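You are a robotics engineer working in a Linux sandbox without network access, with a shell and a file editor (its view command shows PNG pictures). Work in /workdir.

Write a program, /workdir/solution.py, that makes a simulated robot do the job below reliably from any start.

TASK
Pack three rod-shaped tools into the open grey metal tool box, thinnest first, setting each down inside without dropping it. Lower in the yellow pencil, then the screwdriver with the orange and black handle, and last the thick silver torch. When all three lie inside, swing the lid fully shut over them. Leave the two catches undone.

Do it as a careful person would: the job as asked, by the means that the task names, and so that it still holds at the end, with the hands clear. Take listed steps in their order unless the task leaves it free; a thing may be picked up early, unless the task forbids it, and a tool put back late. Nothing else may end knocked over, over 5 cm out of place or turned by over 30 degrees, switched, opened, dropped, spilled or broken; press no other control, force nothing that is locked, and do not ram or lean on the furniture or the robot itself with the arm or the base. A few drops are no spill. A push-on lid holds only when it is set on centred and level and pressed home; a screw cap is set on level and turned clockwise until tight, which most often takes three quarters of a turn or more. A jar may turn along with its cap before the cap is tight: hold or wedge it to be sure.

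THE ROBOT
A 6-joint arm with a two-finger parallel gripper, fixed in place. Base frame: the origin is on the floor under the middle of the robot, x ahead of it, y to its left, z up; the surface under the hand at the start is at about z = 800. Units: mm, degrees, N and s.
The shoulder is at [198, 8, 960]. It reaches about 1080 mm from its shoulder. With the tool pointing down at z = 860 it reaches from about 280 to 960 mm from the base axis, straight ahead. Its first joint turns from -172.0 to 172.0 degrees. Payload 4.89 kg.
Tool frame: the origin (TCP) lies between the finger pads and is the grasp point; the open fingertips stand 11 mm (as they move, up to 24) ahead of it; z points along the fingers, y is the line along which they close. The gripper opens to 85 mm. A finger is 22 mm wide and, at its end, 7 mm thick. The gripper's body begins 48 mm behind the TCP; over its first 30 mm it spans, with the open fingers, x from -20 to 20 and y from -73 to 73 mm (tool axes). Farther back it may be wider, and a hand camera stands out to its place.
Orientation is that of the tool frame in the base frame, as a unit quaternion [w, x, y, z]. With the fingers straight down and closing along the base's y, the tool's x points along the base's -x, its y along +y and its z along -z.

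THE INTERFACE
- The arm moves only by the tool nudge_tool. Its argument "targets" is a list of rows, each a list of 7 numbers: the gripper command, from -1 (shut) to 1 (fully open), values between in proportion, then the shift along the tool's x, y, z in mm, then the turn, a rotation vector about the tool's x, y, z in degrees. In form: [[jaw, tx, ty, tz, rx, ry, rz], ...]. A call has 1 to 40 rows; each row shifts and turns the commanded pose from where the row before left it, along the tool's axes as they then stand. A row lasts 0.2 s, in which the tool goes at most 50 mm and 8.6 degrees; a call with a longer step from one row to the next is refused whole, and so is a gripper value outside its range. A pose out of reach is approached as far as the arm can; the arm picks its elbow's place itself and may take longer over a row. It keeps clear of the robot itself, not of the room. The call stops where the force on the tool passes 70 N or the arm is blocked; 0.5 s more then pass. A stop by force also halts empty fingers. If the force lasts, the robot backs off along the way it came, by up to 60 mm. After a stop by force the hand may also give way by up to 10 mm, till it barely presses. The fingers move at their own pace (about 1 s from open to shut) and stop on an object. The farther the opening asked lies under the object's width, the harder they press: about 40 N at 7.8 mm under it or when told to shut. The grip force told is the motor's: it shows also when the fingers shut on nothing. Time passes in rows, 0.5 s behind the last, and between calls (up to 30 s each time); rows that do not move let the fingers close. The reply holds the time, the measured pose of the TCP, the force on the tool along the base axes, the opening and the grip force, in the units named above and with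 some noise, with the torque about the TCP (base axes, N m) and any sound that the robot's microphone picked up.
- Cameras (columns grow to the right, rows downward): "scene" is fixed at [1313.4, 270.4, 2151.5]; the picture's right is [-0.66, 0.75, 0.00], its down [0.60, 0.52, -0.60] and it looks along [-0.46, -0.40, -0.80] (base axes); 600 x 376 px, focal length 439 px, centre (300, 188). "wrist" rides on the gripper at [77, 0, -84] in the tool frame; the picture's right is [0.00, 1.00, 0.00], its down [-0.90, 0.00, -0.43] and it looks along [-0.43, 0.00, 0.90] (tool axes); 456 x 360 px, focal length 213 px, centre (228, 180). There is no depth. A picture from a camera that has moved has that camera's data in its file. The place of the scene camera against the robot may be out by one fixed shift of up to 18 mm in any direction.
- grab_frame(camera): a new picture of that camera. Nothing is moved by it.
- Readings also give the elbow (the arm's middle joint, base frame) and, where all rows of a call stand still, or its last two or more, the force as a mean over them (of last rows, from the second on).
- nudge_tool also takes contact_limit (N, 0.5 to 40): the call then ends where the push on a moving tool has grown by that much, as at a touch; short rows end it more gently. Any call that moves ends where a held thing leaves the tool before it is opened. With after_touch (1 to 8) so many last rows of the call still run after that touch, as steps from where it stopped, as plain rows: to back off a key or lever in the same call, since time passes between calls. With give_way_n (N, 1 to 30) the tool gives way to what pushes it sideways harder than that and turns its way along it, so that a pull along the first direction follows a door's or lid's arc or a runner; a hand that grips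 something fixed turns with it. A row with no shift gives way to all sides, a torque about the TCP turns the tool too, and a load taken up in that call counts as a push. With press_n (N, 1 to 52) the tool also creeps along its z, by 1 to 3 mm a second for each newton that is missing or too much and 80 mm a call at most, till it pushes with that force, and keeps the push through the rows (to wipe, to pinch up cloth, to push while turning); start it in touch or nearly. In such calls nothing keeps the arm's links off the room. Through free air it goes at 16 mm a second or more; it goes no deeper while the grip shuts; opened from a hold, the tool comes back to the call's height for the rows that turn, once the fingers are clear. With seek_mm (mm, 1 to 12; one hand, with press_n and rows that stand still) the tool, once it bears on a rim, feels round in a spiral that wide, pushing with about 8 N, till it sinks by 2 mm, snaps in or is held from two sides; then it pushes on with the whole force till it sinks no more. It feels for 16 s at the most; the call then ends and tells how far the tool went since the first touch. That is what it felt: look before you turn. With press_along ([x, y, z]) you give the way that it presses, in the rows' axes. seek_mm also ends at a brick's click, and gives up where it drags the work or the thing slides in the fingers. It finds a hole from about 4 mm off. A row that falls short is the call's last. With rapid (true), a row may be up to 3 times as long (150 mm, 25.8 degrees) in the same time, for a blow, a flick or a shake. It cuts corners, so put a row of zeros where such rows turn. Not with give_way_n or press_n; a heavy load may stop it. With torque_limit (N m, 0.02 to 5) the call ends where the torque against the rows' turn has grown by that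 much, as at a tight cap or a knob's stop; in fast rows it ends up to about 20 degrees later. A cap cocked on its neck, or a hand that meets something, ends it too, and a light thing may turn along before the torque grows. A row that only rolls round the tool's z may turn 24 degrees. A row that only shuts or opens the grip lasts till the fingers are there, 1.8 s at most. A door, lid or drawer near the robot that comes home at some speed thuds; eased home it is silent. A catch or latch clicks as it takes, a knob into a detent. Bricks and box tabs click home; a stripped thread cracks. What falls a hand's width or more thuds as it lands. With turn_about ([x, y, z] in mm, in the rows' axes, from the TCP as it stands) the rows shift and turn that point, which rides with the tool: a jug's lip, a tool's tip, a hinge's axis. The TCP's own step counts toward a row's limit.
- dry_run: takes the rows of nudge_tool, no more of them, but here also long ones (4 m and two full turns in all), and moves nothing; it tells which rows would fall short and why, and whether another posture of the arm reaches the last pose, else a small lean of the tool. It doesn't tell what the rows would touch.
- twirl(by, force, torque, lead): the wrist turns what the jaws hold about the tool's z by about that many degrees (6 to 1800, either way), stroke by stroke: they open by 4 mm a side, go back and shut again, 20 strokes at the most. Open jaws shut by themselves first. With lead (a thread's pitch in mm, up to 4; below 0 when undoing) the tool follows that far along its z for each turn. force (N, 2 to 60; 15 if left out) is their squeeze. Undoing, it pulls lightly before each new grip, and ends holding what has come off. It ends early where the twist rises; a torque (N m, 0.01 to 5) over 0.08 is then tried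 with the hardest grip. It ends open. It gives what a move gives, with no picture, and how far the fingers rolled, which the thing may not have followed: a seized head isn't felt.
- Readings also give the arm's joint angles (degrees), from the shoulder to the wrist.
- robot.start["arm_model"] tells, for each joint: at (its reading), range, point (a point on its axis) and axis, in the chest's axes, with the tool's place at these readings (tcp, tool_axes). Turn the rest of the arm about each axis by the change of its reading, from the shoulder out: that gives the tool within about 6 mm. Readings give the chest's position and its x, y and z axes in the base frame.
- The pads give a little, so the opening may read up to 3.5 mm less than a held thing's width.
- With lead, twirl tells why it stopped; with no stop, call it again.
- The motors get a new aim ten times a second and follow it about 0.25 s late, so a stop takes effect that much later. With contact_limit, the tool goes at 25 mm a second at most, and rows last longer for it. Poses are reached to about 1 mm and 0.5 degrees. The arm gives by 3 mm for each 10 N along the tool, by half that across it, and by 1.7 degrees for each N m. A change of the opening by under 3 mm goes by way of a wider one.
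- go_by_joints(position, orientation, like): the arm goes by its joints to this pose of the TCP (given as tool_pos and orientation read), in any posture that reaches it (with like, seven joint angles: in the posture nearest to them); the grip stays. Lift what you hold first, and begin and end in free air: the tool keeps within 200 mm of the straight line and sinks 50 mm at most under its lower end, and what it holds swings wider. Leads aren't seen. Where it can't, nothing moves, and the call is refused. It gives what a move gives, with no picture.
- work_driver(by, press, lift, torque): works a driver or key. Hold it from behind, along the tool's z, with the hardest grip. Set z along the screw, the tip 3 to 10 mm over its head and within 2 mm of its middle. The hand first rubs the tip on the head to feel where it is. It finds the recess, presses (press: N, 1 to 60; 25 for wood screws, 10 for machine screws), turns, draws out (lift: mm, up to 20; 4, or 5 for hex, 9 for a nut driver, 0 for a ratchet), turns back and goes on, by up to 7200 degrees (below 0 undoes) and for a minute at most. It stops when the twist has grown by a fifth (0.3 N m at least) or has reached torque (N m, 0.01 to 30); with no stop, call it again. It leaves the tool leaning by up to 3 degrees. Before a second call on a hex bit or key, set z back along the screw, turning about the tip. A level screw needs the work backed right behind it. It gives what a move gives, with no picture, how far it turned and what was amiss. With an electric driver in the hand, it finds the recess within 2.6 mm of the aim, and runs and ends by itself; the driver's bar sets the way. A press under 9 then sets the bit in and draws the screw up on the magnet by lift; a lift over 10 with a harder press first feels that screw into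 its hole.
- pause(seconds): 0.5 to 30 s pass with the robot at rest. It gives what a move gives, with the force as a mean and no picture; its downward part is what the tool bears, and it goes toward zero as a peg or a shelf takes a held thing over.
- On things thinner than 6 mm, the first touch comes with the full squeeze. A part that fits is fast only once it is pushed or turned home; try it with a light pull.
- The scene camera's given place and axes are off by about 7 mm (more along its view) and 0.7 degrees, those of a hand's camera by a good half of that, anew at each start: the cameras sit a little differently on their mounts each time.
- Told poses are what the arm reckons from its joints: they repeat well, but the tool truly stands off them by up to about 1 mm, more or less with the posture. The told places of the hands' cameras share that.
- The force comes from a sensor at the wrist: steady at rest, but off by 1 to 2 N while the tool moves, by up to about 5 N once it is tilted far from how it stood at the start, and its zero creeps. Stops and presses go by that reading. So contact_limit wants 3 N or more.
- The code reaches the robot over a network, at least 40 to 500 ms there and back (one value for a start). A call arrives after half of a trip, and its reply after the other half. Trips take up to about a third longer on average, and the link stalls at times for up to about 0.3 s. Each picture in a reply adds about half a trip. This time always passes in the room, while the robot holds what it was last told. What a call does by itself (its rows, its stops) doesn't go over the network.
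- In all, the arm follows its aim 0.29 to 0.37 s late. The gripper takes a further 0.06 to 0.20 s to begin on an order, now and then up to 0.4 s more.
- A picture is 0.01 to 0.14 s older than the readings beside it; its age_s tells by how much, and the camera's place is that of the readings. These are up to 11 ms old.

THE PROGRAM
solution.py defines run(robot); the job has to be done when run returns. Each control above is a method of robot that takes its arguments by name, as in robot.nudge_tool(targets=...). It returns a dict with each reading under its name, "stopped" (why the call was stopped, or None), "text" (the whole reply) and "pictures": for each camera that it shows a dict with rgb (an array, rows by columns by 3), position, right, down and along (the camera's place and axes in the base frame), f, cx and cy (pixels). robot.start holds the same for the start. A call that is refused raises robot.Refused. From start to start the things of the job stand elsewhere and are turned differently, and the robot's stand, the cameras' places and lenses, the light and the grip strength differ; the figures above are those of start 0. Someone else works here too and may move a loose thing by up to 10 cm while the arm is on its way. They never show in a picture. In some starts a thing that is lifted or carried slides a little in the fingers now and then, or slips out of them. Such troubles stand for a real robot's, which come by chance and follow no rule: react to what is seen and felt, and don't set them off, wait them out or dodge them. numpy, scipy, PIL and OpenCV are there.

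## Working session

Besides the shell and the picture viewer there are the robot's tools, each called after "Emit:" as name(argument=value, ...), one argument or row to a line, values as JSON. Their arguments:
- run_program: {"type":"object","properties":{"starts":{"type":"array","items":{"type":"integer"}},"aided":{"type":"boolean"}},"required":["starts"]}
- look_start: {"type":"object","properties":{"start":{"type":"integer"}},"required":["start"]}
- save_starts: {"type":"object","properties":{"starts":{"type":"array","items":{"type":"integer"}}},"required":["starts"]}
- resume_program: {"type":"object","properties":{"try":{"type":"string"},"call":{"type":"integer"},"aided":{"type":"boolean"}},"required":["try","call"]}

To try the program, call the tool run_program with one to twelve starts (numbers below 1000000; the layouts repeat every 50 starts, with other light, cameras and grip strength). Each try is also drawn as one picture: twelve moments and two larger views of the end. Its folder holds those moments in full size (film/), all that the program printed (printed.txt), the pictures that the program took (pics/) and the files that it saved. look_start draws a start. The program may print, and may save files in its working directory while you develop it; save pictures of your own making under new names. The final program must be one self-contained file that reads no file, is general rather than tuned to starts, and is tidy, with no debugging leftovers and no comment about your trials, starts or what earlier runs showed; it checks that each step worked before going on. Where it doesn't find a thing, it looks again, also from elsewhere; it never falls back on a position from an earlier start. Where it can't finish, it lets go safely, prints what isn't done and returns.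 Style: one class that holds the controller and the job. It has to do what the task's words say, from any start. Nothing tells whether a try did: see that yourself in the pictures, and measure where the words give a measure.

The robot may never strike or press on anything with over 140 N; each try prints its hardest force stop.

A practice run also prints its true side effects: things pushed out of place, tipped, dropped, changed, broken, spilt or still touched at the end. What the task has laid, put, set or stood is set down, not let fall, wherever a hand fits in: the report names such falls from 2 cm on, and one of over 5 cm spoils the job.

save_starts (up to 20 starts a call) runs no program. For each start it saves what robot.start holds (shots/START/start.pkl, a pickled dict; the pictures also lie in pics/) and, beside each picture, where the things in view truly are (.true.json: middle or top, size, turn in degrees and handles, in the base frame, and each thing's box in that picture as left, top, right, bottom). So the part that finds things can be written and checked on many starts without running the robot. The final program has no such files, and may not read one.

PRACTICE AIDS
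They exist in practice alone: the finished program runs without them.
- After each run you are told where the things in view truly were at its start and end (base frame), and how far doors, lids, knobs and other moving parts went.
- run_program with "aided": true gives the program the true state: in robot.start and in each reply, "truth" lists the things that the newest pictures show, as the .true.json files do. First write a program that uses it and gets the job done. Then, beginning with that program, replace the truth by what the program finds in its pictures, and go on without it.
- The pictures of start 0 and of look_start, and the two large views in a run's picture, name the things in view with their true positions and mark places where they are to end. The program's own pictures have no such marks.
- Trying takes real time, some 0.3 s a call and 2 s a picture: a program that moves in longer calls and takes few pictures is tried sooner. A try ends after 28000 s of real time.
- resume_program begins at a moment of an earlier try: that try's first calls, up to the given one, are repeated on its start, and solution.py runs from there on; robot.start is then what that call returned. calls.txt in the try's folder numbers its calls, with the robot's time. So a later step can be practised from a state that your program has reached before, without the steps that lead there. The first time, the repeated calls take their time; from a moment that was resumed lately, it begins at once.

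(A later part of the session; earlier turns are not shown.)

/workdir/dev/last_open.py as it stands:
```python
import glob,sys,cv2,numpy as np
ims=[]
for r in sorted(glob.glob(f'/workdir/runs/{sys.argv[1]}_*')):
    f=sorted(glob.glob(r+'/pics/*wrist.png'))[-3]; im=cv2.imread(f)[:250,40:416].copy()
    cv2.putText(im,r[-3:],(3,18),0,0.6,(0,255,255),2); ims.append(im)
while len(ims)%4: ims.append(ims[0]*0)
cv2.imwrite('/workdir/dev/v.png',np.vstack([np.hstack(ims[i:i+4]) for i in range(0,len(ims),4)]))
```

View /workdir/dev/v.png

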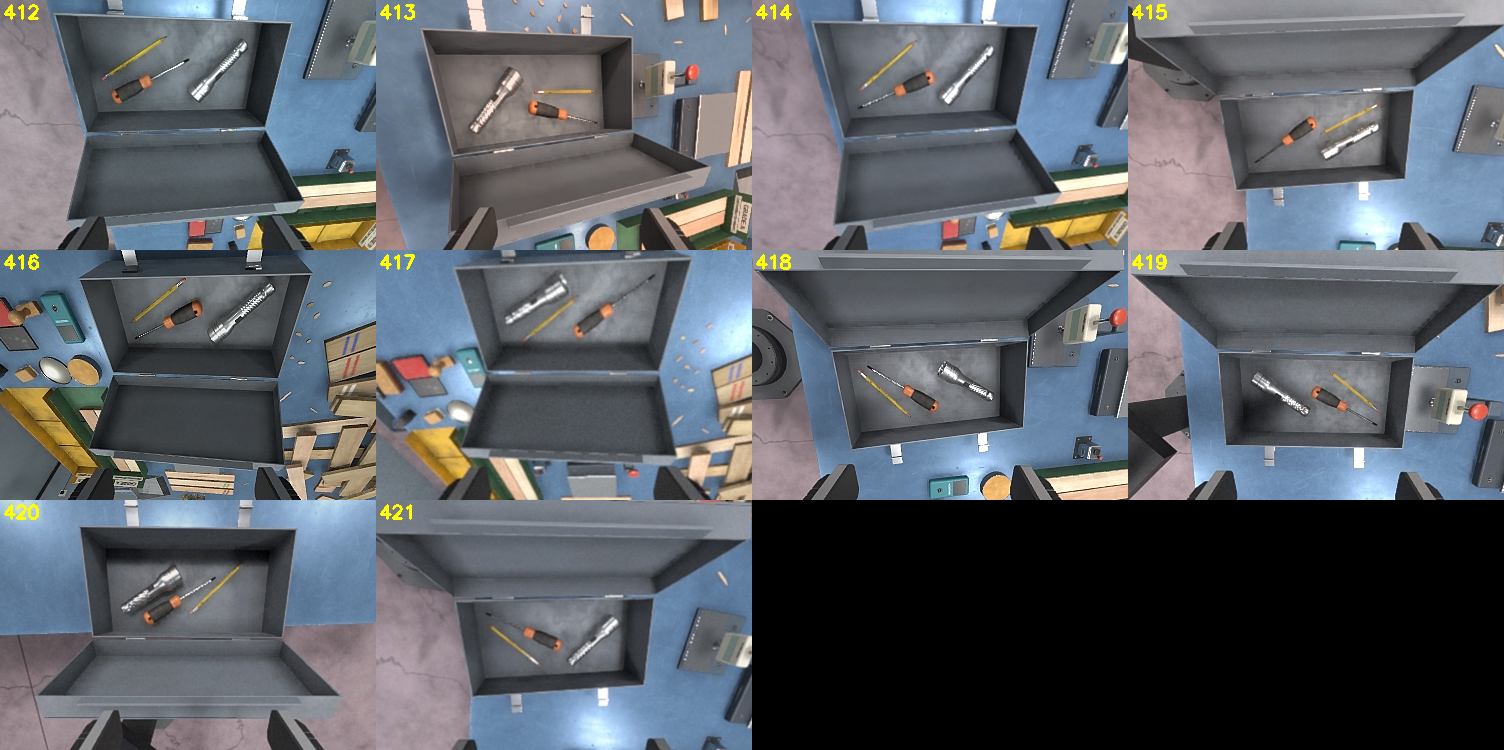

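Emit:
run_program(
  starts=[422,423,424,425,426,427,428,429,430,431,432,433],
)

```text
start 422: the program ran to its end; ended at 332 s after 92 calls; force stops 0; side effects: none; picture: runs/028_start422/film.png
truly, at the start (base frame, mm): pencil middle [458.0, 573.0, 804.0], turned -161.0 degrees; tool box middle [733.0, 345.0, 866.0], turned 145.0 degrees; cross screwdriver middle [931.0, -77.0, 815.0], turned -118.0 degrees; torch middle [365.0, 644.0, 822.0], turned 72.0 degrees; tool box lid middle [602.0, 436.0, 1025.0], turned to 105.0 degrees (shut 0.0, open 105.0)
truly, at the end (base frame, mm): tool box middle [733.0, 345.0, 866.0], turned 145.0 degrees; tool box lid middle [737.0, 342.0, 962.0], turned to -0.0 degrees (shut 0.0, open 105.0); left tool box catch middle [777.0, 180.0, 891.0], turned to 80.0 degrees (shut 0.0, open 80.0); right tool box catch middle [903.0, 361.0, 891.0], turned to 80.0 degrees (shut 0.0, open 80.0)
truly, parts that move: tool box lid turns from 0 (shut) to 105 (open) degrees: 105 at the start, -0 to 105 on the way, -0 at the end; left tool box catch turns from 0 (shut) to 80 (open) degrees: 80 at the start, 80 to 80 on the way, 80 at the end; gauge plunger slides from 0 (shut) to 40 (open) mm: -0 at the start, -0 to -0 on the way, -0 at the end; right tool box catch turns from 0 (shut) to 80 (open) degrees: 80 at the start, 80 to 80 on the way, 80 at the end; meter on key slides from 0 (shut) to 2 (open) mm: -0 at the start, -0 to -0 on the way, -0 at the end
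The three tools lie in the box and its lid is shut.

start 423: the program ran to its end; ended at 347 s after 106 calls; force stops 0; side effects: none; picture: runs/028_start423/film.png
truly, at the start (base frame, mm): pencil middle [650.0, -175.0, 804.0], turned 177.0 degrees; tool box middle [664.0, -382.0, 866.0], turned 77.0 degrees; cross screwdriver middle [564.0, -849.0, 815.0], turned 125.0 degrees; torch middle [696.0, -7.0, 822.0], turned 67.0 degrees; tool box lid middle [700.0, -226.0, 1025.0], turned to 105.0 degrees (shut 0.0, open 105.0)
truly, at the end (base frame, mm): tool box middle [664.0, -382.0, 866.0], turned 77.0 degrees; tool box lid middle [663.0, -387.0, 962.0], turned to -0.0 degrees (shut 0.0, open 105.0); left tool box catch middle [527.0, -484.0, 891.0], turned to 80.0 degrees (shut 0.0, open 80.0); right tool box catch middle [742.0, -534.0, 891.0], turned to 80.0 degrees (shut 0.0, open 80.0)
truly, parts that move: tool box lid turns from 0 (shut) to 105 (open) degrees: 105 at the start, -0 to 105 on the way, -0 at the end; left tool box catch turns from 0 (shut) to 80 (open) degrees: 80 at the start, 80 to 80 on the way, 80 at the end; right tool box catch turns from 0 (shut) to 80 (open) degrees: 80 at the start, 80 to 80 on the way, 80 at the end; gauge plunger slides from 0 (shut) to 40 (open) mm: -0 at the start, -0 to -0 on the way, -0 at the end
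The three tools lie in the box and its lid is shut.

start 424: the program ran to its end; ended at 323 s after 97 calls; force stops 0; side effects: none; picture: runs/028_start424/film.png
truly, at the start (base frame, mm): pencil middle [450.0, 49.0, 804.0], turned 75.0 degrees; tool box middle [679.0, -256.0, 866.0], turned 11.0 degrees; cross screwdriver middle [350.0, -473.0, 815.0], turned 112.0 degrees; torch middle [310.0, 314.0, 822.0], turned 35.0 degrees; tool box lid middle [836.0, -225.0, 1025.0], turned to 105.0 degrees (shut 0.0, open 105.0)
truly, at the end (base frame, mm): tool box middle [679.0, -256.0, 866.0], turned 11.0 degrees; tool box lid middle [674.0, -257.0, 962.0], turned to -0.0 degrees (shut 0.0, open 105.0); gauge plunger middle [890.0, -130.0, 962.0], slid to -0.0 (shut 0.0, open 40.0); left tool box catch middle [530.0, -173.0, 891.0], turned to 80.0 degrees (shut 0.0, open 80.0); right tool box catch middle [572.0, -389.0, 891.0], turned to 80.0 degrees (shut 0.0, open 80.0)
truly, parts that move: tool box lid turns from 0 (shut) to 105 (open) degrees: 105 at the start, -0 to 105 on the way, -0 at the end; left tool box catch turns from 0 (shut) to 80 (open) degrees: 80 at the start, 80 to 80 on the way, 80 at the end; right tool box catch turns from 0 (shut) to 80 (open) degrees: 80 at the start, 80 to 80 on the way, 80 at the end; meter on key slides from 0 (shut) to 2 (open) mm: -0 at the start, -0 to -0 on the way, -0 at the end; count key slides from 0 (shut) to 6 (open) mm: -0 at the start, -0 to -0 on the way, -0 at the end; counter reset key slides from 0 (shut) to 6 (open) mm: -0 at the start, -0 to -0 on the way, -0 at the end; gauge plunger slides from 0 (shut) to 40 (open) mm: -0 at the start, -0 to -0 on the way, -0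 at the end
The three tools lie in the box and its lid is shut.

start 425: the program ran to its end; ended at 300 s after 91 calls; force stops 0; side effects: none; picture: runs/028_start425/film.png
truly, at the start (base frame, mm): pencil middle [340.0, -465.0, 804.0], turned 113.0 degrees; tool box middle [440.0, -813.0, 866.0], turned -51.0 degrees; cross screwdriver middle [155.0, -811.0, 815.0], turned 28.0 degrees; torch middle [629.0, -218.0, 822.0], turned -148.0 degrees; tool box lid middle [542.0, -937.0, 1025.0], turned to 105.0 degrees (shut 0.0, open 105.0)
truly, at the end (base frame, mm): tool box middle [440.0, -813.0, 866.0], turned -51.0 degrees; tool box lid middle [437.0, -810.0, 962.0], turned to -0.0 degrees (shut 0.0, open 105.0); left tool box catch middle [443.0, -643.0, 891.0], turned to 80.0 degrees (shut 0.0, open 80.0); right tool box catch middle [272.0, -782.0, 891.0], turned to 80.0 degrees (shut 0.0, open 80.0)
truly, parts that move: tool box lid turns from 0 (shut) to 105 (open) degrees: 105 at the start, -0 to 105 on the way, -0 at the end; left tool box catch turns from 0 (shut) to 80 (open) degrees: 80 at the start, 80 to 80 on the way, 80 at the end; right tool box catch turns from 0 (shut) to 80 (open) degrees: 80 at the start, 80 to 80 on the way, 80 at the end; meter on key slides from 0 (shut) to 2 (open) mm: -0 at the start, -0 to -0 on the way, -0 at the end; gauge plunger slides from 0 (shut) to 40 (open) mm: -0 at the start, -0 to -0 on the way, -0 at the end; scale tare key slides from 0 (shut) to 2 (open) mm: -0 at the start, -0 to -0 on the way, -0 at the end
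The three tools lie in the box and its lid is shut.

start 426: the program ran to its end; ended at 320 s after 89 calls; force stops 0; side effects: none; picture: runs/028_start426/film.png
truly, at the start (base frame, mm): pencil middle [538.0, 305.0, 804.0], turned 55.0 degrees; tool box middle [832.0, 355.0, 866.0], turned -53.0 degrees; cross screwdriver middle [991.0, -124.0, 815.0], turned 162.0 degrees; torch middle [221.0, 581.0, 822.0], turned 148.0 degrees; tool box lid middle [927.0, 226.0, 1025.0], turned to 105.0 degrees (shut 0.0, open 105.0)
truly, at the end (base frame, mm): tool box middle [832.0, 355.0, 866.0], turned -53.0 degrees; tool box lid middle [829.0, 359.0, 962.0], turned to -0.0 degrees (shut 0.0, open 105.0); right tool box catch middle [666.0, 394.0, 891.0], turned to 80.0 degrees (shut 0.0, open 80.0); left tool box catch middle [842.0, 525.0, 891.0], turned to 80.0 degrees (shut 0.0, open 80.0)
truly, parts that move: tool box lid turns from 0 (shut) to 105 (open) degrees: 105 at the start, -0 to 105 on the way, -0 at the end; right tool box catch turns from 0 (shut) to 80 (open) degrees: 80 at the start, 80 to 80 on the way, 80 at the end; left tool box catch turns from 0 (shut) to 80 (open) degrees: 80 at the start, 80 to 80 on the way, 80 at the end; gauge plunger slides from 0 (shut) to 40 (open) mm: -0 at the start, -0 to -0 on the way, -0 at the end
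The three tools lie in the box and its lid is shut.

start 427: the program ran to its end; ended at 318 s after 89 calls; force stops 0; side effects: none; picture: runs/028_start427/film.png
truly, at the start (base frame, mm): pencil middle [368.0, 308.0, 804.0], turned -116.0 degrees; tool box middle [609.0, -79.0, 866.0], turned 103.0 degrees; cross screwdriver middle [453.0, -398.0, 815.0], turned -79.0 degrees; torch middle [562.0, 168.0, 822.0], turned -88.0 degrees; tool box lid middle [572.0, 77.0, 1025.0], turned to 105.0 degrees (shut 0.0, open 105.0)
truly, at the end (base frame, mm): tool box middle [609.0, -79.0, 866.0], turned 103.0 degrees; tool box lid middle [610.0, -83.0, 962.0], turned to -0.0 degrees (shut 0.0, open 105.0); right tool box catch middle [746.0, -180.0, 891.0], turned to 80.0 degrees (shut 0.0, open 80.0); left tool box catch middle [532.0, -231.0, 891.0], turned to 80.0 degrees (shut 0.0, open 80.0)
truly, parts that move: tool box lid turns from 0 (shut) to 105 (open) degrees: 105 at the start, -0 to 105 on the way, -0 at the end; left tool box catch turns from 0 (shut) to 80 (open) degrees: 80 at the start, 80 to 80 on the way, 80 at the end; right tool box catch turns from 0 (shut) to 80 (open) degrees: 80 at the start, 80 to 80 on the way, 80 at the end; gauge plunger slides from 0 (shut) to 40 (open) mm: -0 at the start, -0 to -0 on the way, -0 at the end; meter on key slides from 0 (shut) to 2 (open) mm: -0 at the start, -0 to -0 on the way, -0 at the end
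The three tools lie in the box and its lid is shut.

start 428: the program ran to its end; ended at 353 s after 91 calls; force stops 0; side effects: none; picture: runs/028_start428/film.png
truly, at the start (base frame, mm): pencil middle [795.0, -348.0, 804.0], turned 53.0 degrees; tool box middle [521.0, -608.0, 866.0], turned 66.0 degrees; cross screwdriver middle [184.0, -898.0, 815.0], turned -165.0 degrees; torch middle [1013.0, -6.0, 822.0], turned 169.0 degrees; tool box lid middle [588.0, -463.0, 1025.0], turned to 105.0 degrees (shut 0.0, open 105.0)
truly, at the end (base frame, mm): tool box middle [521.0, -608.0, 866.0], turned 66.0 degrees; tool box lid middle [519.0, -613.0, 962.0], turned to -0.0 degrees (shut 0.0, open 105.0); left tool box catch middle [367.0, -682.0, 891.0], turned to 80.0 degrees (shut 0.0, open 80.0); right tool box catch middle [567.0, -773.0, 891.0], turned to 80.0 degrees (shut 0.0, open 80.0)
truly, parts that move: tool box lid turns from 0 (shut) to 105 (open) degrees: 105 at the start, -0 to 105 on the way, -0 at the end; left tool box catch turns from 0 (shut) to 80 (open) degrees: 80 at the start, 80 to 80 on the way, 80 at the end; gauge plunger slides from 0 (shut) to 40 (open) mm: -0 at the start, -0 to -0 on the way, -0 at the end; right tool box catch turns from 0 (shut) to 80 (open) degrees: 80 at the start, 80 to 80 on the way, 80 at the end; meter on key slides from 0 (shut) to 2 (open) mm: -0 at the start, -0 to -0 on the way, -0 at the end
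The three tools lie in the box and its lid is shut.

start 429: the program ran to its end; ended at 329 s after 89 calls; force stops 0; side effects: none; picture: runs/028_start429/film.png
truly, at the start (base frame, mm): pencil middle [682.0, 49.0, 804.0], turned 160.0 degrees; tool box middle [760.0, -237.0, 866.0], turned -84.0 degrees; cross screwdriver middle [588.0, -517.0, 815.0], turned -108.0 degrees; torch middle [665.0, 262.0, 822.0], turned -165.0 degrees; tool box lid middle [776.0, -396.0, 1025.0], turned to 105.0 degrees (shut 0.0, open 105.0)
truly, at the end (base frame, mm): tool box middle [760.0, -237.0, 866.0], turned -84.0 degrees; tool box lid middle [759.0, -232.0, 962.0], turned to -0.0 degrees (shut 0.0, open 105.0); right tool box catch middle [637.0, -118.0, 891.0], turned to 80.0 degrees (shut 0.0, open 80.0); left tool box catch middle [856.0, -96.0, 891.0], turned to 80.0 degrees (shut 0.0, open 80.0)
truly, parts that move: tool box lid turns from 0 (shut) to 105 (open) degrees: 105 at the start, -0 to 105 on the way, -0 at the end; right tool box catch turns from 0 (shut) to 80 (open) degrees: 80 at the start, 80 to 80 on the way, 80 at the end; left tool box catch turns from 0 (shut) to 80 (open) degrees: 80 at the start, 80 to 80 on the way, 80 at the end
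The three tools lie in the box and its lid is shut.

start 430: the program ran to its end; ended at 346 s after 99 calls; force stops 0; side effects: none; picture: runs/028_start430/film.png
truly, at the start (base frame, mm): pencil middle [617.0, 371.0, 804.0], turned 143.0 degrees; tool box middle [798.0, 48.0, 866.0], turned 96.0 degrees; cross screwdriver middle [690.0, -405.0, 815.0], turned -124.0 degrees; torch middle [671.0, 565.0, 822.0], turned -178.0 degrees; tool box lid middle [782.0, 207.0, 1025.0], turned to 105.0 degrees (shut 0.0, open 105.0)
truly, at the end (base frame, mm): tool box middle [798.0, 48.0, 866.0], turned 96.0 degrees; tool box lid middle [798.0, 43.0, 962.0], turned to -0.0 degrees (shut 0.0, open 105.0); left tool box catch middle [702.0, -93.0, 891.0], turned to 80.0 degrees (shut 0.0, open 80.0); right tool box catch middle [921.0, -70.0, 891.0], turned to 80.0 degrees (shut 0.0, open 80.0)
truly, parts that move: tool box lid turns from 0 (shut) to 105 (open) degrees: 105 at the start, -0 to 105 on the way, -0 at the end; left tool box catch turns from 0 (shut) to 80 (open) degrees: 80 at the start, 80 to 80 on the way, 80 at the end; right tool box catch turns from 0 (shut) to 80 (open) degrees: 80 at the start, 80 to 80 on the way, 80 at the end; meter on key slides from 0 (shut) to 2 (open) mm: -0 at the start, -0 to -0 on the way, -0 at the end; gauge plunger slides from 0 (shut) to 40 (open) mm: -0 at the start, -0 to -0 on the way, -0 at the end
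The three tools lie in the box and its lid is shut.

start 431: the program ran to its end; ended at 305 s after 90 calls; force stops 0; side effects: none; picture: runs/028_start431/film.png
truly, at the start (base frame, mm): pencil middle [491.0, 540.0, 804.0], turned 131.0 degrees; tool box middle [815.0, 262.0, 866.0], turned -59.0 degrees; cross screwdriver middle [980.0, -148.0, 815.0], turned -135.0 degrees; torch middle [374.0, 423.0, 822.0], turned 44.0 degrees; tool box lid middle [896.0, 124.0, 1025.0], turned to 105.0 degrees (shut 0.0, open 105.0)
truly, at the end (base frame, mm): tool box middle [815.0, 262.0, 866.0], turned -59.0 degrees; tool box lid middle [812.0, 266.0, 962.0], turned to -0.0 degrees (shut 0.0, open 105.0); right tool box catch middle [654.0, 318.0, 891.0], turned to 80.0 degrees (shut 0.0, open 80.0); left tool box catch middle [843.0, 430.0, 891.0], turned to 80.0 degrees (shut 0.0, open 80.0)
truly, parts that move: tool box lid turns from 0 (shut) to 105 (open) degrees: 105 at the start, -0 to 105 on the way, -0 at the end; right tool box catch turns from 0 (shut) to 80 (open) degrees: 80 at the start, 80 to 80 on the way, 80 at the end; left tool box catch turns from 0 (shut) to 80 (open) degrees: 80 at the start, 80 to 80 on the way, 80 at the end
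The three tools lie in the box and its lid is shut.

start 432: the program ran to its end; ended at 328 s after 91 calls; force stops 0; side effects: none; picture: runs/028_start432/film.png
truly, at the start (base frame, mm): pencil middle [564.0, -66.0, 804.0], turned -158.0 degrees; tool box middle [591.0, -491.0, 866.0], turned 49.0 degrees; cross screwdriver middle [159.0, -632.0, 815.0], turned -178.0 degrees; torch middle [899.0, -7.0, 822.0], turned -110.0 degrees; tool box lid middle [695.0, -370.0, 1025.0], turned to 105.0 degrees (shut 0.0, open 105.0)
truly, at the end (base frame, mm): tool box middle [591.0, -491.0, 866.0], turned 49.0 degrees; tool box lid middle [588.0, -495.0, 962.0], turned to -0.0 degrees (shut 0.0, open 105.0); left tool box catch middle [422.0, -518.0, 891.0], turned to 80.0 degrees (shut 0.0, open 80.0); right tool box catch middle [589.0, -662.0, 891.0], turned to 80.0 degrees (shut 0.0, open 80.0)
truly, parts that move: tool box lid turns from 0 (shut) to 105 (open) degrees: 105 at the start, -0 to 105 on the way, -0 at the end; gauge plunger slides from 0 (shut) to 40 (open) mm: -0 at the start, -0 to -0 on the way, -0 at the end; left tool box catch turns from 0 (shut) to 80 (open) degrees: 80 at the start, 80 to 80 on the way, 80 at the end; right tool box catch turns from 0 (shut) to 80 (open) degrees: 80 at the start, 80 to 80 on the way, 80 at the end; count key slides from 0 (shut) to 6 (open) mm: -0 at the start, -0 to -0 on the way, -0 at the end; meter on key slides from 0 (shut) to 2 (open) mm: -0 at the start, -0 to -0 on the way, -0 at the end
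The three tools lie in the box and its lid is shut.

start 433: the program ran to its end; ended at 315 s after 90 calls; force stops 0; side effects: none; picture: runs/028_start433/film.png
truly, at the start (base frame, mm): pencil middle [547.0, 196.0, 804.0], turned -173.0 degrees; tool box middle [822.0, 76.0, 866.0], turned -72.0 degrees; cross screwdriver middle [934.0, -292.0, 815.0], turned 121.0 degrees; torch middle [301.0, 372.0, 822.0], turned -128.0 degrees; tool box lid middle [872.0, -76.0, 1025.0], turned to 105.0 degrees (shut 0.0, open 105.0)
truly, at the end (base frame, mm): tool box middle [822.0, 76.0, 866.0], turned -72.0 degrees; tool box lid middle [820.0, 81.0, 962.0], turned to -0.0 degrees (shut 0.0, open 105.0); right tool box catch middle [676.0, 166.0, 891.0], turned to 80.0 degrees (shut 0.0, open 80.0); left tool box catch middle [885.0, 235.0, 891.0], turned to 80.0 degrees (shut 0.0, open 80.0)
truly, parts that move: tool box lid turns from 0 (shut) to 105 (open) degrees: 105 at the start, -0 to 105 on the way, -0 at the end; right tool box catch turns from 0 (shut) to 80 (open) degrees: 80 at the start, 80 to 80 on the way, 80 at the end; left tool box catch turns from 0 (shut) to 80 (open) degrees: 80 at the start, 80 to 80 on the way, 80 at the end; gauge plunger slides from 0 (shut) to 40 (open) mm: -0 at the start, -0 to -0 on the way, -0 at the end; gauge on key slides from 0 (shut) to 2 (open) mm: -0 at the start, -0 to -0 on the way, -0 at the end
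The three tools lie in the box and its lid is shut.
```

```bash
cd /workdir; python3 dev/last_open.py 028
```

```text
(no output)
```

View /workdir/dev/v.png

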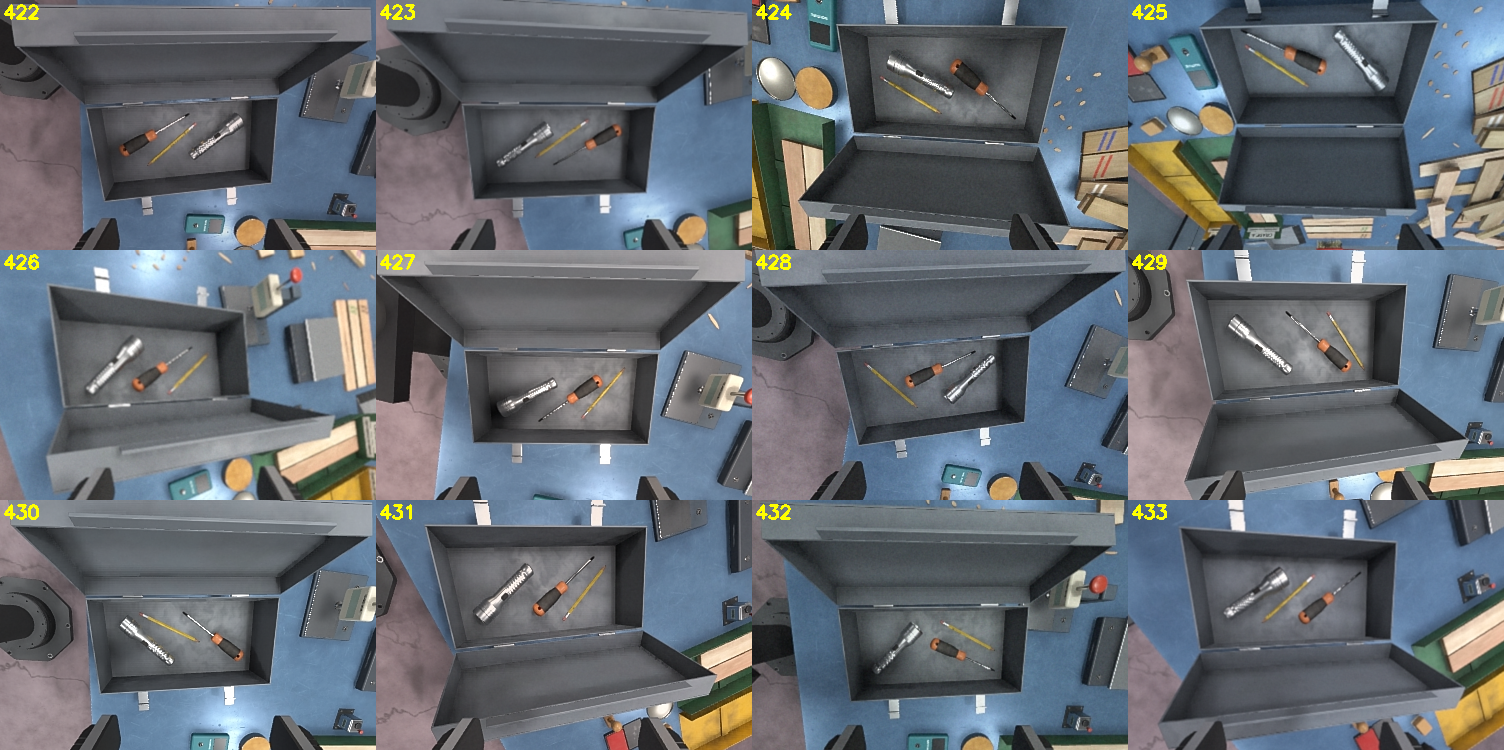

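Emit:
run_program(
  starts=[434,435,436,437,438,439,440,441,442,443,444,445],
)

```text
start 434: the program ran to its end; ended at 377 s after 99 calls; force stops 0; side effects: none; picture: runs/029_start434/film.png
truly, at the start (base frame, mm): pencil middle [531.0, 158.0, 804.0], turned 135.0 degrees; tool box middle [743.0, 124.0, 866.0], turned 4.0 degrees; cross screwdriver middle [479.0, -106.0, 815.0], turned -47.0 degrees; torch middle [500.0, 726.0, 822.0], turned 2.0 degrees; tool box lid middle [902.0, 135.0, 1025.0], turned to 105.0 degrees (shut 0.0, open 105.0)
truly, at the end (base frame, mm): tool box middle [742.0, 124.0, 866.0], turned 4.0 degrees; tool box lid middle [737.0, 124.0, 962.0], turned to -0.0 degrees (shut 0.0, open 105.0); right tool box catch middle [620.0, 5.0, 891.0], turned to 80.0 degrees (shut 0.0, open 80.0); left tool box catch middle [605.0, 225.0, 891.0], turned to 80.0 degrees (shut 0.0, open 80.0); gauge plunger middle [1040.0, 220.0, 962.0], slid to -0.0 (shut 0.0, open 40.0)
truly, parts that move: tool box lid turns from 0 (shut) to 105 (open) degrees: 105 at the start, -0 to 105 on the way, -0 at the end; right tool box catch turns from 0 (shut) to 80 (open) degrees: 80 at the start, 80 to 80 on the way, 80 at the end; left tool box catch turns from 0 (shut) to 80 (open) degrees: 80 at the start, 80 to 80 on the way, 80 at the end; meter on key slides from 0 (shut) to 2 (open) mm: -0 at the start, -0 to -0 on the way, -0 at the end; gauge plunger slides from 0 (shut) to 40 (open) mm: -0 at the start, -0 to -0 on the way, -0 at the end
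The three tools lie in the box and its lid is shut.

start 435: the program ran to its end; ended at 349 s after 97 calls; force stops 0; side effects: none; picture: runs/029_start435/film.png
truly, at the start (base frame, mm): pencil middle [584.0, -6.0, 804.0], turned 34.0 degrees; tool box middle [514.0, -470.0, 866.0], turned -54.0 degrees; cross screwdriver middle [95.0, -593.0, 815.0], turned -131.0 degrees; torch middle [890.0, 19.0, 822.0], turned 177.0 degrees; tool box lid middle [607.0, -600.0, 1025.0], turned to 105.0 degrees (shut 0.0, open 105.0); right tool box catch middle [348.0, -428.0, 891.0], turned to 80.0 degrees (shut 0.0, open 80.0)
truly, at the end (base frame, mm): tool box middle [514.0, -470.0, 866.0], turned -54.0 degrees; tool box lid middle [511.0, -466.0, 962.0], turned to -0.0 degrees (shut 0.0, open 105.0); right tool box catch middle [348.0, -428.0, 891.0], turned to 80.0 degrees (shut 0.0, open 80.0); left tool box catch middle [527.0, -300.0, 891.0], turned to 80.0 degrees (shut 0.0, open 80.0)
truly, parts that move: tool box lid turns from 0 (shut) to 105 (open) degrees: 105 at the start, -0 to 105 on the way, -0 at the end; right tool box catch turns from 0 (shut) to 80 (open) degrees: 80 at the start, 80 to 80 on the way, 80 at the end; left tool box catch turns from 0 (shut) to 80 (open) degrees: 80 at the start, 80 to 80 on the way, 80 at the end; gauge plunger slides from 0 (shut) to 40 (open) mm: -0 at the start, -0 to -0 on the way, -0 at the end; meter on key slides from 0 (shut) to 2 (open) mm: -0 at the start, -0 to -0 on the way, -0 at the end
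The three tools lie in the box and its lid is shut.

start 436: the program ran to its end; ended at 343 s after 92 calls; force stops 0; side effects: none; picture: runs/029_start436/film.png
truly, at the start (base frame, mm): pencil middle [232.0, 514.0, 804.0], turned 143.0 degrees; tool box middle [739.0, 395.0, 866.0], turned 61.0 degrees; cross screwdriver middle [862.0, 14.0, 815.0], turned 71.0 degrees; torch middle [219.0, 796.0, 822.0], turned -38.0 degrees; tool box lid middle [817.0, 534.0, 1025.0], turned to 105.0 degrees (shut 0.0, open 105.0)
truly, at the end (base frame, mm): tool box middle [739.0, 395.0, 866.0], turned 61.0 degrees; tool box lid middle [737.0, 390.0, 962.0], turned to -0.0 degrees (shut 0.0, open 105.0); left tool box catch middle [579.0, 335.0, 891.0], turned to 80.0 degrees (shut 0.0, open 80.0); right tool box catch middle [771.0, 227.0, 891.0], turned to 80.0 degrees (shut 0.0, open 80.0)
truly, parts that move: tool box lid turns from 0 (shut) to 105 (open) degrees: 105 at the start, -0 to 105 on the way, -0 at the end; left tool box catch turns from 0 (shut) to 80 (open) degrees: 80 at the start, 80 to 80 on the way, 80 at the end; right tool box catch turns from 0 (shut) to 80 (open) degrees: 80 at the start, 80 to 80 on the way, 80 at the end; gauge plunger slides from 0 (shut) to 40 (open) mm: -0 at the start, -0 to -0 on the way, -0 at the end; meter on key slides from 0 (shut) to 2 (open) mm: -0 at the start, -0 to -0 on the way, -0 at the end
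The three tools lie in the box and its lid is shut.

start 437: the program ran to its end; ended at 354 s after 96 calls; force stops 0; side effects: none; picture: runs/029_start437/film.png
truly, at the start (base frame, mm): pencil middle [579.0, 80.0, 804.0], turned 61.0 degrees; tool box middle [864.0, -386.0, 866.0], turned 0.0 degrees; cross screwdriver middle [656.0, -799.0, 815.0], turned 64.0 degrees; torch middle [554.0, 304.0, 822.0], turned 31.0 degrees; tool box lid middle [1024.0, -387.0, 1025.0], turned to 105.0 degrees (shut 0.0, open 105.0)
truly, at the end (base frame, mm): tool box middle [864.0, -386.0, 866.0], turned 0.0 degrees; tool box lid middle [859.0, -386.0, 962.0], turned to -0.0 degrees (shut 0.0, open 105.0); left tool box catch middle [734.0, -276.0, 891.0], turned to 80.0 degrees (shut 0.0, open 80.0); right tool box catch middle [733.0, -496.0, 891.0], turned to 80.0 degrees (shut 0.0, open 80.0)
truly, parts that move: tool box lid turns from 0 (shut) to 105 (open) degrees: 105 at the start, -0 to 105 on the way, -0 at the end; left tool box catch turns from 0 (shut) to 80 (open) degrees: 80 at the start, 80 to 80 on the way, 80 at the end; right tool box catch turns from 0 (shut) to 80 (open) degrees: 80 at the start, 80 to 80 on the way, 80 at the end; gauge plunger slides from 0 (shut) to 40 (open) mm: -0 at the start, -0 to -0 on the way, -0 at the end; meter on key slides from 0 (shut) to 2 (open) mm: -0 at the start, -0 to -0 on the way, -0 at the end; count key slides from 0 (shut) to 6 (open) mm: -0 at the start, -0 to -0 on the way, -0 at the end
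The three tools lie in the box and its lid is shut.

start 438: the program ran to its end; ended at 327 s after 92 calls; force stops 0; side effects: none; picture: runs/029_start438/film.png
truly, at the start (base frame, mm): pencil middle [487.0, 264.0, 804.0], turned 157.0 degrees; tool box middle [651.0, -208.0, 866.0], turned 166.0 degrees; cross screwdriver middle [367.0, -584.0, 815.0], turned 64.0 degrees; torch middle [372.0, 437.0, 822.0], turned -90.0 degrees; tool box lid middle [497.0, -169.0, 1025.0], turned to 105.0 degrees (shut 0.0, open 105.0)
truly, at the end (base frame, mm): tool box middle [651.0, -208.0, 866.0], turned 166.0 degrees; tool box lid middle [656.0, -209.0, 962.0], turned to -0.0 degrees (shut 0.0, open 105.0); right tool box catch middle [805.0, -133.0, 891.0], turned to 80.0 degrees (shut 0.0, open 80.0); left tool box catch middle [751.0, -347.0, 891.0], turned to 80.0 degrees (shut 0.0, open 80.0)
truly, parts that move: tool box lid turns from 0 (shut) to 105 (open) degrees: 105 at the start, -0 to 105 on the way, -0 at the end; right tool box catch turns from 0 (shut) to 80 (open) degrees: 80 at the start, 80 to 80 on the way, 80 at the end; left tool box catch turns from 0 (shut) to 80 (open) degrees: 80 at the start, 80 to 80 on the way, 80 at the end
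The three tools lie in the box and its lid is shut.

start 439: the program ran to its end; ended at 325 s after 91 calls; force stops 0; side effects: none; picture: runs/029_start439/film.png
truly, at the start (base frame, mm): pencil middle [551.0, 479.0, 804.0], turned 155.0 degrees; tool box middle [788.0, 368.0, 866.0], turned -46.0 degrees; cross screwdriver middle [1009.0, -29.0, 815.0], turned -50.0 degrees; torch middle [309.0, 650.0, 822.0], turned 4.0 degrees; tool box lid middle [899.0, 253.0, 1025.0], turned to 105.0 degrees (shut 0.0, open 105.0)
truly, at the end (base frame, mm): tool box middle [788.0, 368.0, 866.0], turned -46.0 degrees; tool box lid middle [784.0, 371.0, 962.0], turned to -0.0 degrees (shut 0.0, open 105.0); right tool box catch middle [618.0, 385.0, 891.0], turned to 80.0 degrees (shut 0.0, open 80.0); left tool box catch middle [776.0, 538.0, 891.0], turned to 80.0 degrees (shut 0.0, open 80.0)
truly, parts that move: tool box lid turns from 0 (shut) to 105 (open) degrees: 105 at the start, -0 to 105 on the way, -0 at the end; right tool box catch turns from 0 (shut) to 80 (open) degrees: 80 at the start, 80 to 80 on the way, 80 at the end; left tool box catch turns from 0 (shut) to 80 (open) degrees: 80 at the start, 80 to 80 on the way, 80 at the end; gauge plunger slides from 0 (shut) to 40 (open) mm: -0 at the start, -0 to -0 on the way, -0 at the end; meter on key slides from 0 (shut) to 2 (open) mm: -0 at the start, -0 to -0 on the way, -0 at the end
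The three tools lie in the box and its lid is shut.

start 440: the program ran to its end; ended at 371 s after 109 calls; force stops 0; side effects: none; picture: runs/029_start440/film.png
truly, at the start (base frame, mm): pencil middle [696.0, -263.0, 804.0], turned 72.0 degrees; tool box middle [522.0, -570.0, 866.0], turned 45.0 degrees; cross screwdriver middle [202.0, -673.0, 815.0], turned -4.0 degrees; torch middle [681.0, -73.0, 822.0], turned -62.0 degrees; tool box lid middle [635.0, -458.0, 1025.0], turned to 105.0 degrees (shut 0.0, open 105.0)
truly, at the end (base frame, mm): tool box middle [522.0, -570.0, 866.0], turned 45.0 degrees; tool box lid middle [518.0, -574.0, 962.0], turned to -0.0 degrees (shut 0.0, open 105.0); left tool box catch middle [351.0, -584.0, 891.0], turned to 80.0 degrees (shut 0.0, open 80.0); right tool box catch middle [506.0, -740.0, 891.0], turned to 80.0 degrees (shut 0.0, open 80.0)
truly, parts that move: tool box lid turns from 0 (shut) to 105 (open) degrees: 105 at the start, -0 to 105 on the way, -0 at the end; left tool box catch turns from 0 (shut) to 80 (open) degrees: 80 at the start, 80 to 80 on the way, 80 at the end; gauge plunger slides from 0 (shut) to 40 (open) mm: -0 at the start, -0 to -0 on the way, -0 at the end; right tool box catch turns from 0 (shut) to 80 (open) degrees: 80 at the start, 80 to 80 on the way, 80 at the end; meter on key slides from 0 (shut) to 2 (open) mm: -0 at the start, -0 to -0 on the way, -0 at the end
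The three tools lie in the box and its lid is shut.

start 441: the program ran to its end; ended at 313 s after 90 calls; force stops 0; side effects: none; picture: runs/029_start441/film.png
truly, at the start (base frame, mm): pencil middle [701.0, 24.0, 804.0], turned 13.0 degrees; tool box middle [671.0, -371.0, 866.0], turned 65.0 degrees; cross screwdriver middle [200.0, -594.0, 815.0], turned -114.0 degrees; torch middle [899.0, 149.0, 822.0], turned -108.0 degrees; tool box lid middle [738.0, -227.0, 1025.0], turned to 105.0 degrees (shut 0.0, open 105.0)
truly, at the end (base frame, mm): tool box middle [671.0, -371.0, 866.0], turned 65.0 degrees; tool box lid middle [668.0, -376.0, 962.0], turned to -0.0 degrees (shut 0.0, open 105.0); left tool box catch middle [516.0, -443.0, 891.0], turned to 80.0 degrees (shut 0.0, open 80.0); right tool box catch middle [715.0, -536.0, 891.0], turned to 80.0 degrees (shut 0.0, open 80.0)
truly, parts that move: tool box lid turns from 0 (shut) to 105 (open) degrees: 105 at the start, -0 to 105 on the way, -0 at the end; left tool box catch turns from 0 (shut) to 80 (open) degrees: 80 at the start, 80 to 80 on the way, 80 at the end; right tool box catch turns from 0 (shut) to 80 (open) degrees: 80 at the start, 80 to 80 on the way, 80 at the end; meter on key slides from 0 (shut) to 2 (open) mm: -0 at the start, -0 to -0 on the way, -0 at the end; gauge plunger slides from 0 (shut) to 40 (open) mm: -0 at the start, -0 to -0 on the way, -0 at the end
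The three tools lie in the box and its lid is shut.

start 442: the program ran to its end; ended at 292 s after 90 calls; force stops 0; side effects: none; picture: runs/029_start442/film.png
truly, at the start (base frame, mm): pencil middle [616.0, -313.0, 804.0], turned -35.0 degrees; tool box middle [439.0, -524.0, 866.0], turned -133.0 degrees; cross screwdriver middle [70.0, -699.0, 815.0], turned -1.0 degrees; torch middle [693.0, -83.0, 822.0], turned -2.0 degrees; tool box lid middle [330.0, -641.0, 1025.0], turned to 105.0 degrees (shut 0.0, open 105.0)
truly, at the end (base frame, mm): tool box middle [439.0, -524.0, 866.0], turned -133.0 degrees; tool box lid middle [442.0, -521.0, 962.0], turned to -0.0 degrees (shut 0.0, open 105.0); right tool box catch middle [447.0, -354.0, 891.0], turned to 80.0 degrees (shut 0.0, open 80.0); left tool box catch middle [608.0, -503.0, 891.0], turned to 80.0 degrees (shut 0.0, open 80.0)
truly, parts that move: tool box lid turns from 0 (shut) to 105 (open) degrees: 105 at the start, -0 to 105 on the way, -0 at the end; right tool box catch turns from 0 (shut) to 80 (open) degrees: 80 at the start, 80 to 80 on the way, 80 at the end; left tool box catch turns from 0 (shut) to 80 (open) degrees: 80 at the start, 80 to 80 on the way, 80 at the end; gauge plunger slides from 0 (shut) to 40 (open) mm: -0 at the start, -0 to -0 on the way, -0 at the end; meter on key slides from 0 (shut) to 2 (open) mm: -0 at the start, -0 to -0 on the way, -0 at the end
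The three tools lie in the box and its lid is shut.

start 443: the program ran to its end; ended at 339 s after 106 calls; force stops 0; side effects: none; picture: runs/029_start443/film.png
truly, at the start (base frame, mm): pencil middle [596.0, 168.0, 804.0], turned -152.0 degrees; tool box middle [718.0, -62.0, 866.0], turned 90.0 degrees; cross screwdriver middle [536.0, -482.0, 815.0], turned 97.0 degrees; torch middle [648.0, 367.0, 822.0], turned 84.0 degrees; tool box lid middle [717.0, 97.0, 1025.0], turned to 105.0 degrees (shut 0.0, open 105.0)
truly, at the end (base frame, mm): tool box middle [718.0, -62.0, 866.0], turned 90.0 degrees; tool box lid middle [718.0, -67.0, 962.0], turned to -0.0 degrees (shut 0.0, open 105.0); right tool box catch middle [828.0, -193.0, 891.0], turned to 80.0 degrees (shut 0.0, open 80.0); left tool box catch middle [608.0, -193.0, 891.0], turned to 80.0 degrees (shut 0.0, open 80.0)
truly, parts that move: tool box lid turns from 0 (shut) to 105 (open) degrees: 105 at the start, -0 to 105 on the way, -0 at the end; left tool box catch turns from 0 (shut) to 80 (open) degrees: 80 at the start, 80 to 80 on the way, 80 at the end; right tool box catch turns from 0 (shut) to 80 (open) degrees: 80 at the start, 80 to 80 on the way, 80 at the end; gauge plunger slides from 0 (shut) to 40 (open) mm: -0 at the start, -0 to -0 on the way, -0 at the end
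The three tools lie in the box and its lid is shut.

start 444: the program ran to its end; ended at 303 s after 91 calls; force stops 0; side effects: none; picture: runs/029_start444/film.png
truly, at the start (base frame, mm): pencil middle [286.0, 525.0, 804.0], turned -161.0 degrees; tool box middle [606.0, 295.0, 866.0], turned 36.0 degrees; cross screwdriver middle [788.0, -244.0, 815.0], turned 146.0 degrees; torch middle [105.0, 562.0, 822.0], turned 152.0 degrees; tool box lid middle [736.0, 389.0, 1025.0], turned to 105.0 degrees (shut 0.0, open 105.0)
truly, at the end (base frame, mm): tool box middle [606.0, 295.0, 866.0], turned 36.0 degrees; tool box lid middle [602.0, 292.0, 962.0], turned to -0.0 degrees (shut 0.0, open 105.0); left tool box catch middle [436.0, 308.0, 891.0], turned to 80.0 degrees (shut 0.0, open 80.0); right tool box catch middle [564.0, 130.0, 891.0], turned to 80.0 degrees (shut 0.0, open 80.0); gauge plunger middle [792.0, 608.0, 962.0], slid to -0.0 (shut 0.0, open 40.0)
truly, parts that move: tool box lid turns from 0 (shut) to 105 (open) degrees: 105 at the start, -0 to 105 on the way, -0 at the end; right tool box catch turns from 0 (shut) to 80 (open) degrees: 80 at the start, 80 to 80 on the way, 80 at the end; left tool box catch turns from 0 (shut) to 80 (open) degrees: 80 at the start, 80 to 80 on the way, 80 at the end; gauge plunger slides from 0 (shut) to 40 (open) mm: -0 at the start, -0 to -0 on the way, -0 at the end
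The three tools lie in the box and its lid is shut.

start 445: the program ran to its end; ended at 306 s after 91 calls; force stops 0; side effects: none; picture: runs/029_start445/film.png
truly, at the start (base frame, mm): pencil middle [454.0, 441.0, 804.0], turned -31.0 degrees; tool box middle [857.0, 351.0, 866.0], turned 48.0 degrees; cross screwdriver middle [924.0, -107.0, 815.0], turned -5.0 degrees; torch middle [451.0, 601.0, 822.0], turned -45.0 degrees; tool box lid middle [964.0, 469.0, 1025.0], turned to 105.0 degrees (shut 0.0, open 105.0)
truly, at the end (base frame, mm): tool box middle [856.0, 351.0, 866.0], turned 48.0 degrees; tool box lid middle [853.0, 347.0, 962.0], turned to -0.0 degrees (shut 0.0, open 105.0); left tool box catch middle [687.0, 328.0, 891.0], turned to 80.0 degrees (shut 0.0, open 80.0); right tool box catch middle [850.0, 180.0, 891.0], turned to 80.0 degrees (shut 0.0, open 80.0)
truly, parts that move: tool box lid turns from 0 (shut) to 105 (open) degrees: 105 at the start, -0 to 105 on the way, -0 at the end; left tool box catch turns from 0 (shut) to 80 (open) degrees: 80 at the start, 80 to 80 on the way, 80 at the end; right tool box catch turns from 0 (shut) to 80 (open) degrees: 80 at the start, 80 to 80 on the way, 80 at the end; gauge plunger slides from 0 (shut) to 40 (open) mm: -0 at the start, -0 to -0 on the way, -0 at the end
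The three tools lie in the box and its lid is shut.
```

```bash
cd /workdir && md5sum solution.py && python3 dev/last_open.py 029
```

```text
27e68a4f359d0295890cf1116cee20c6  solution.py
```

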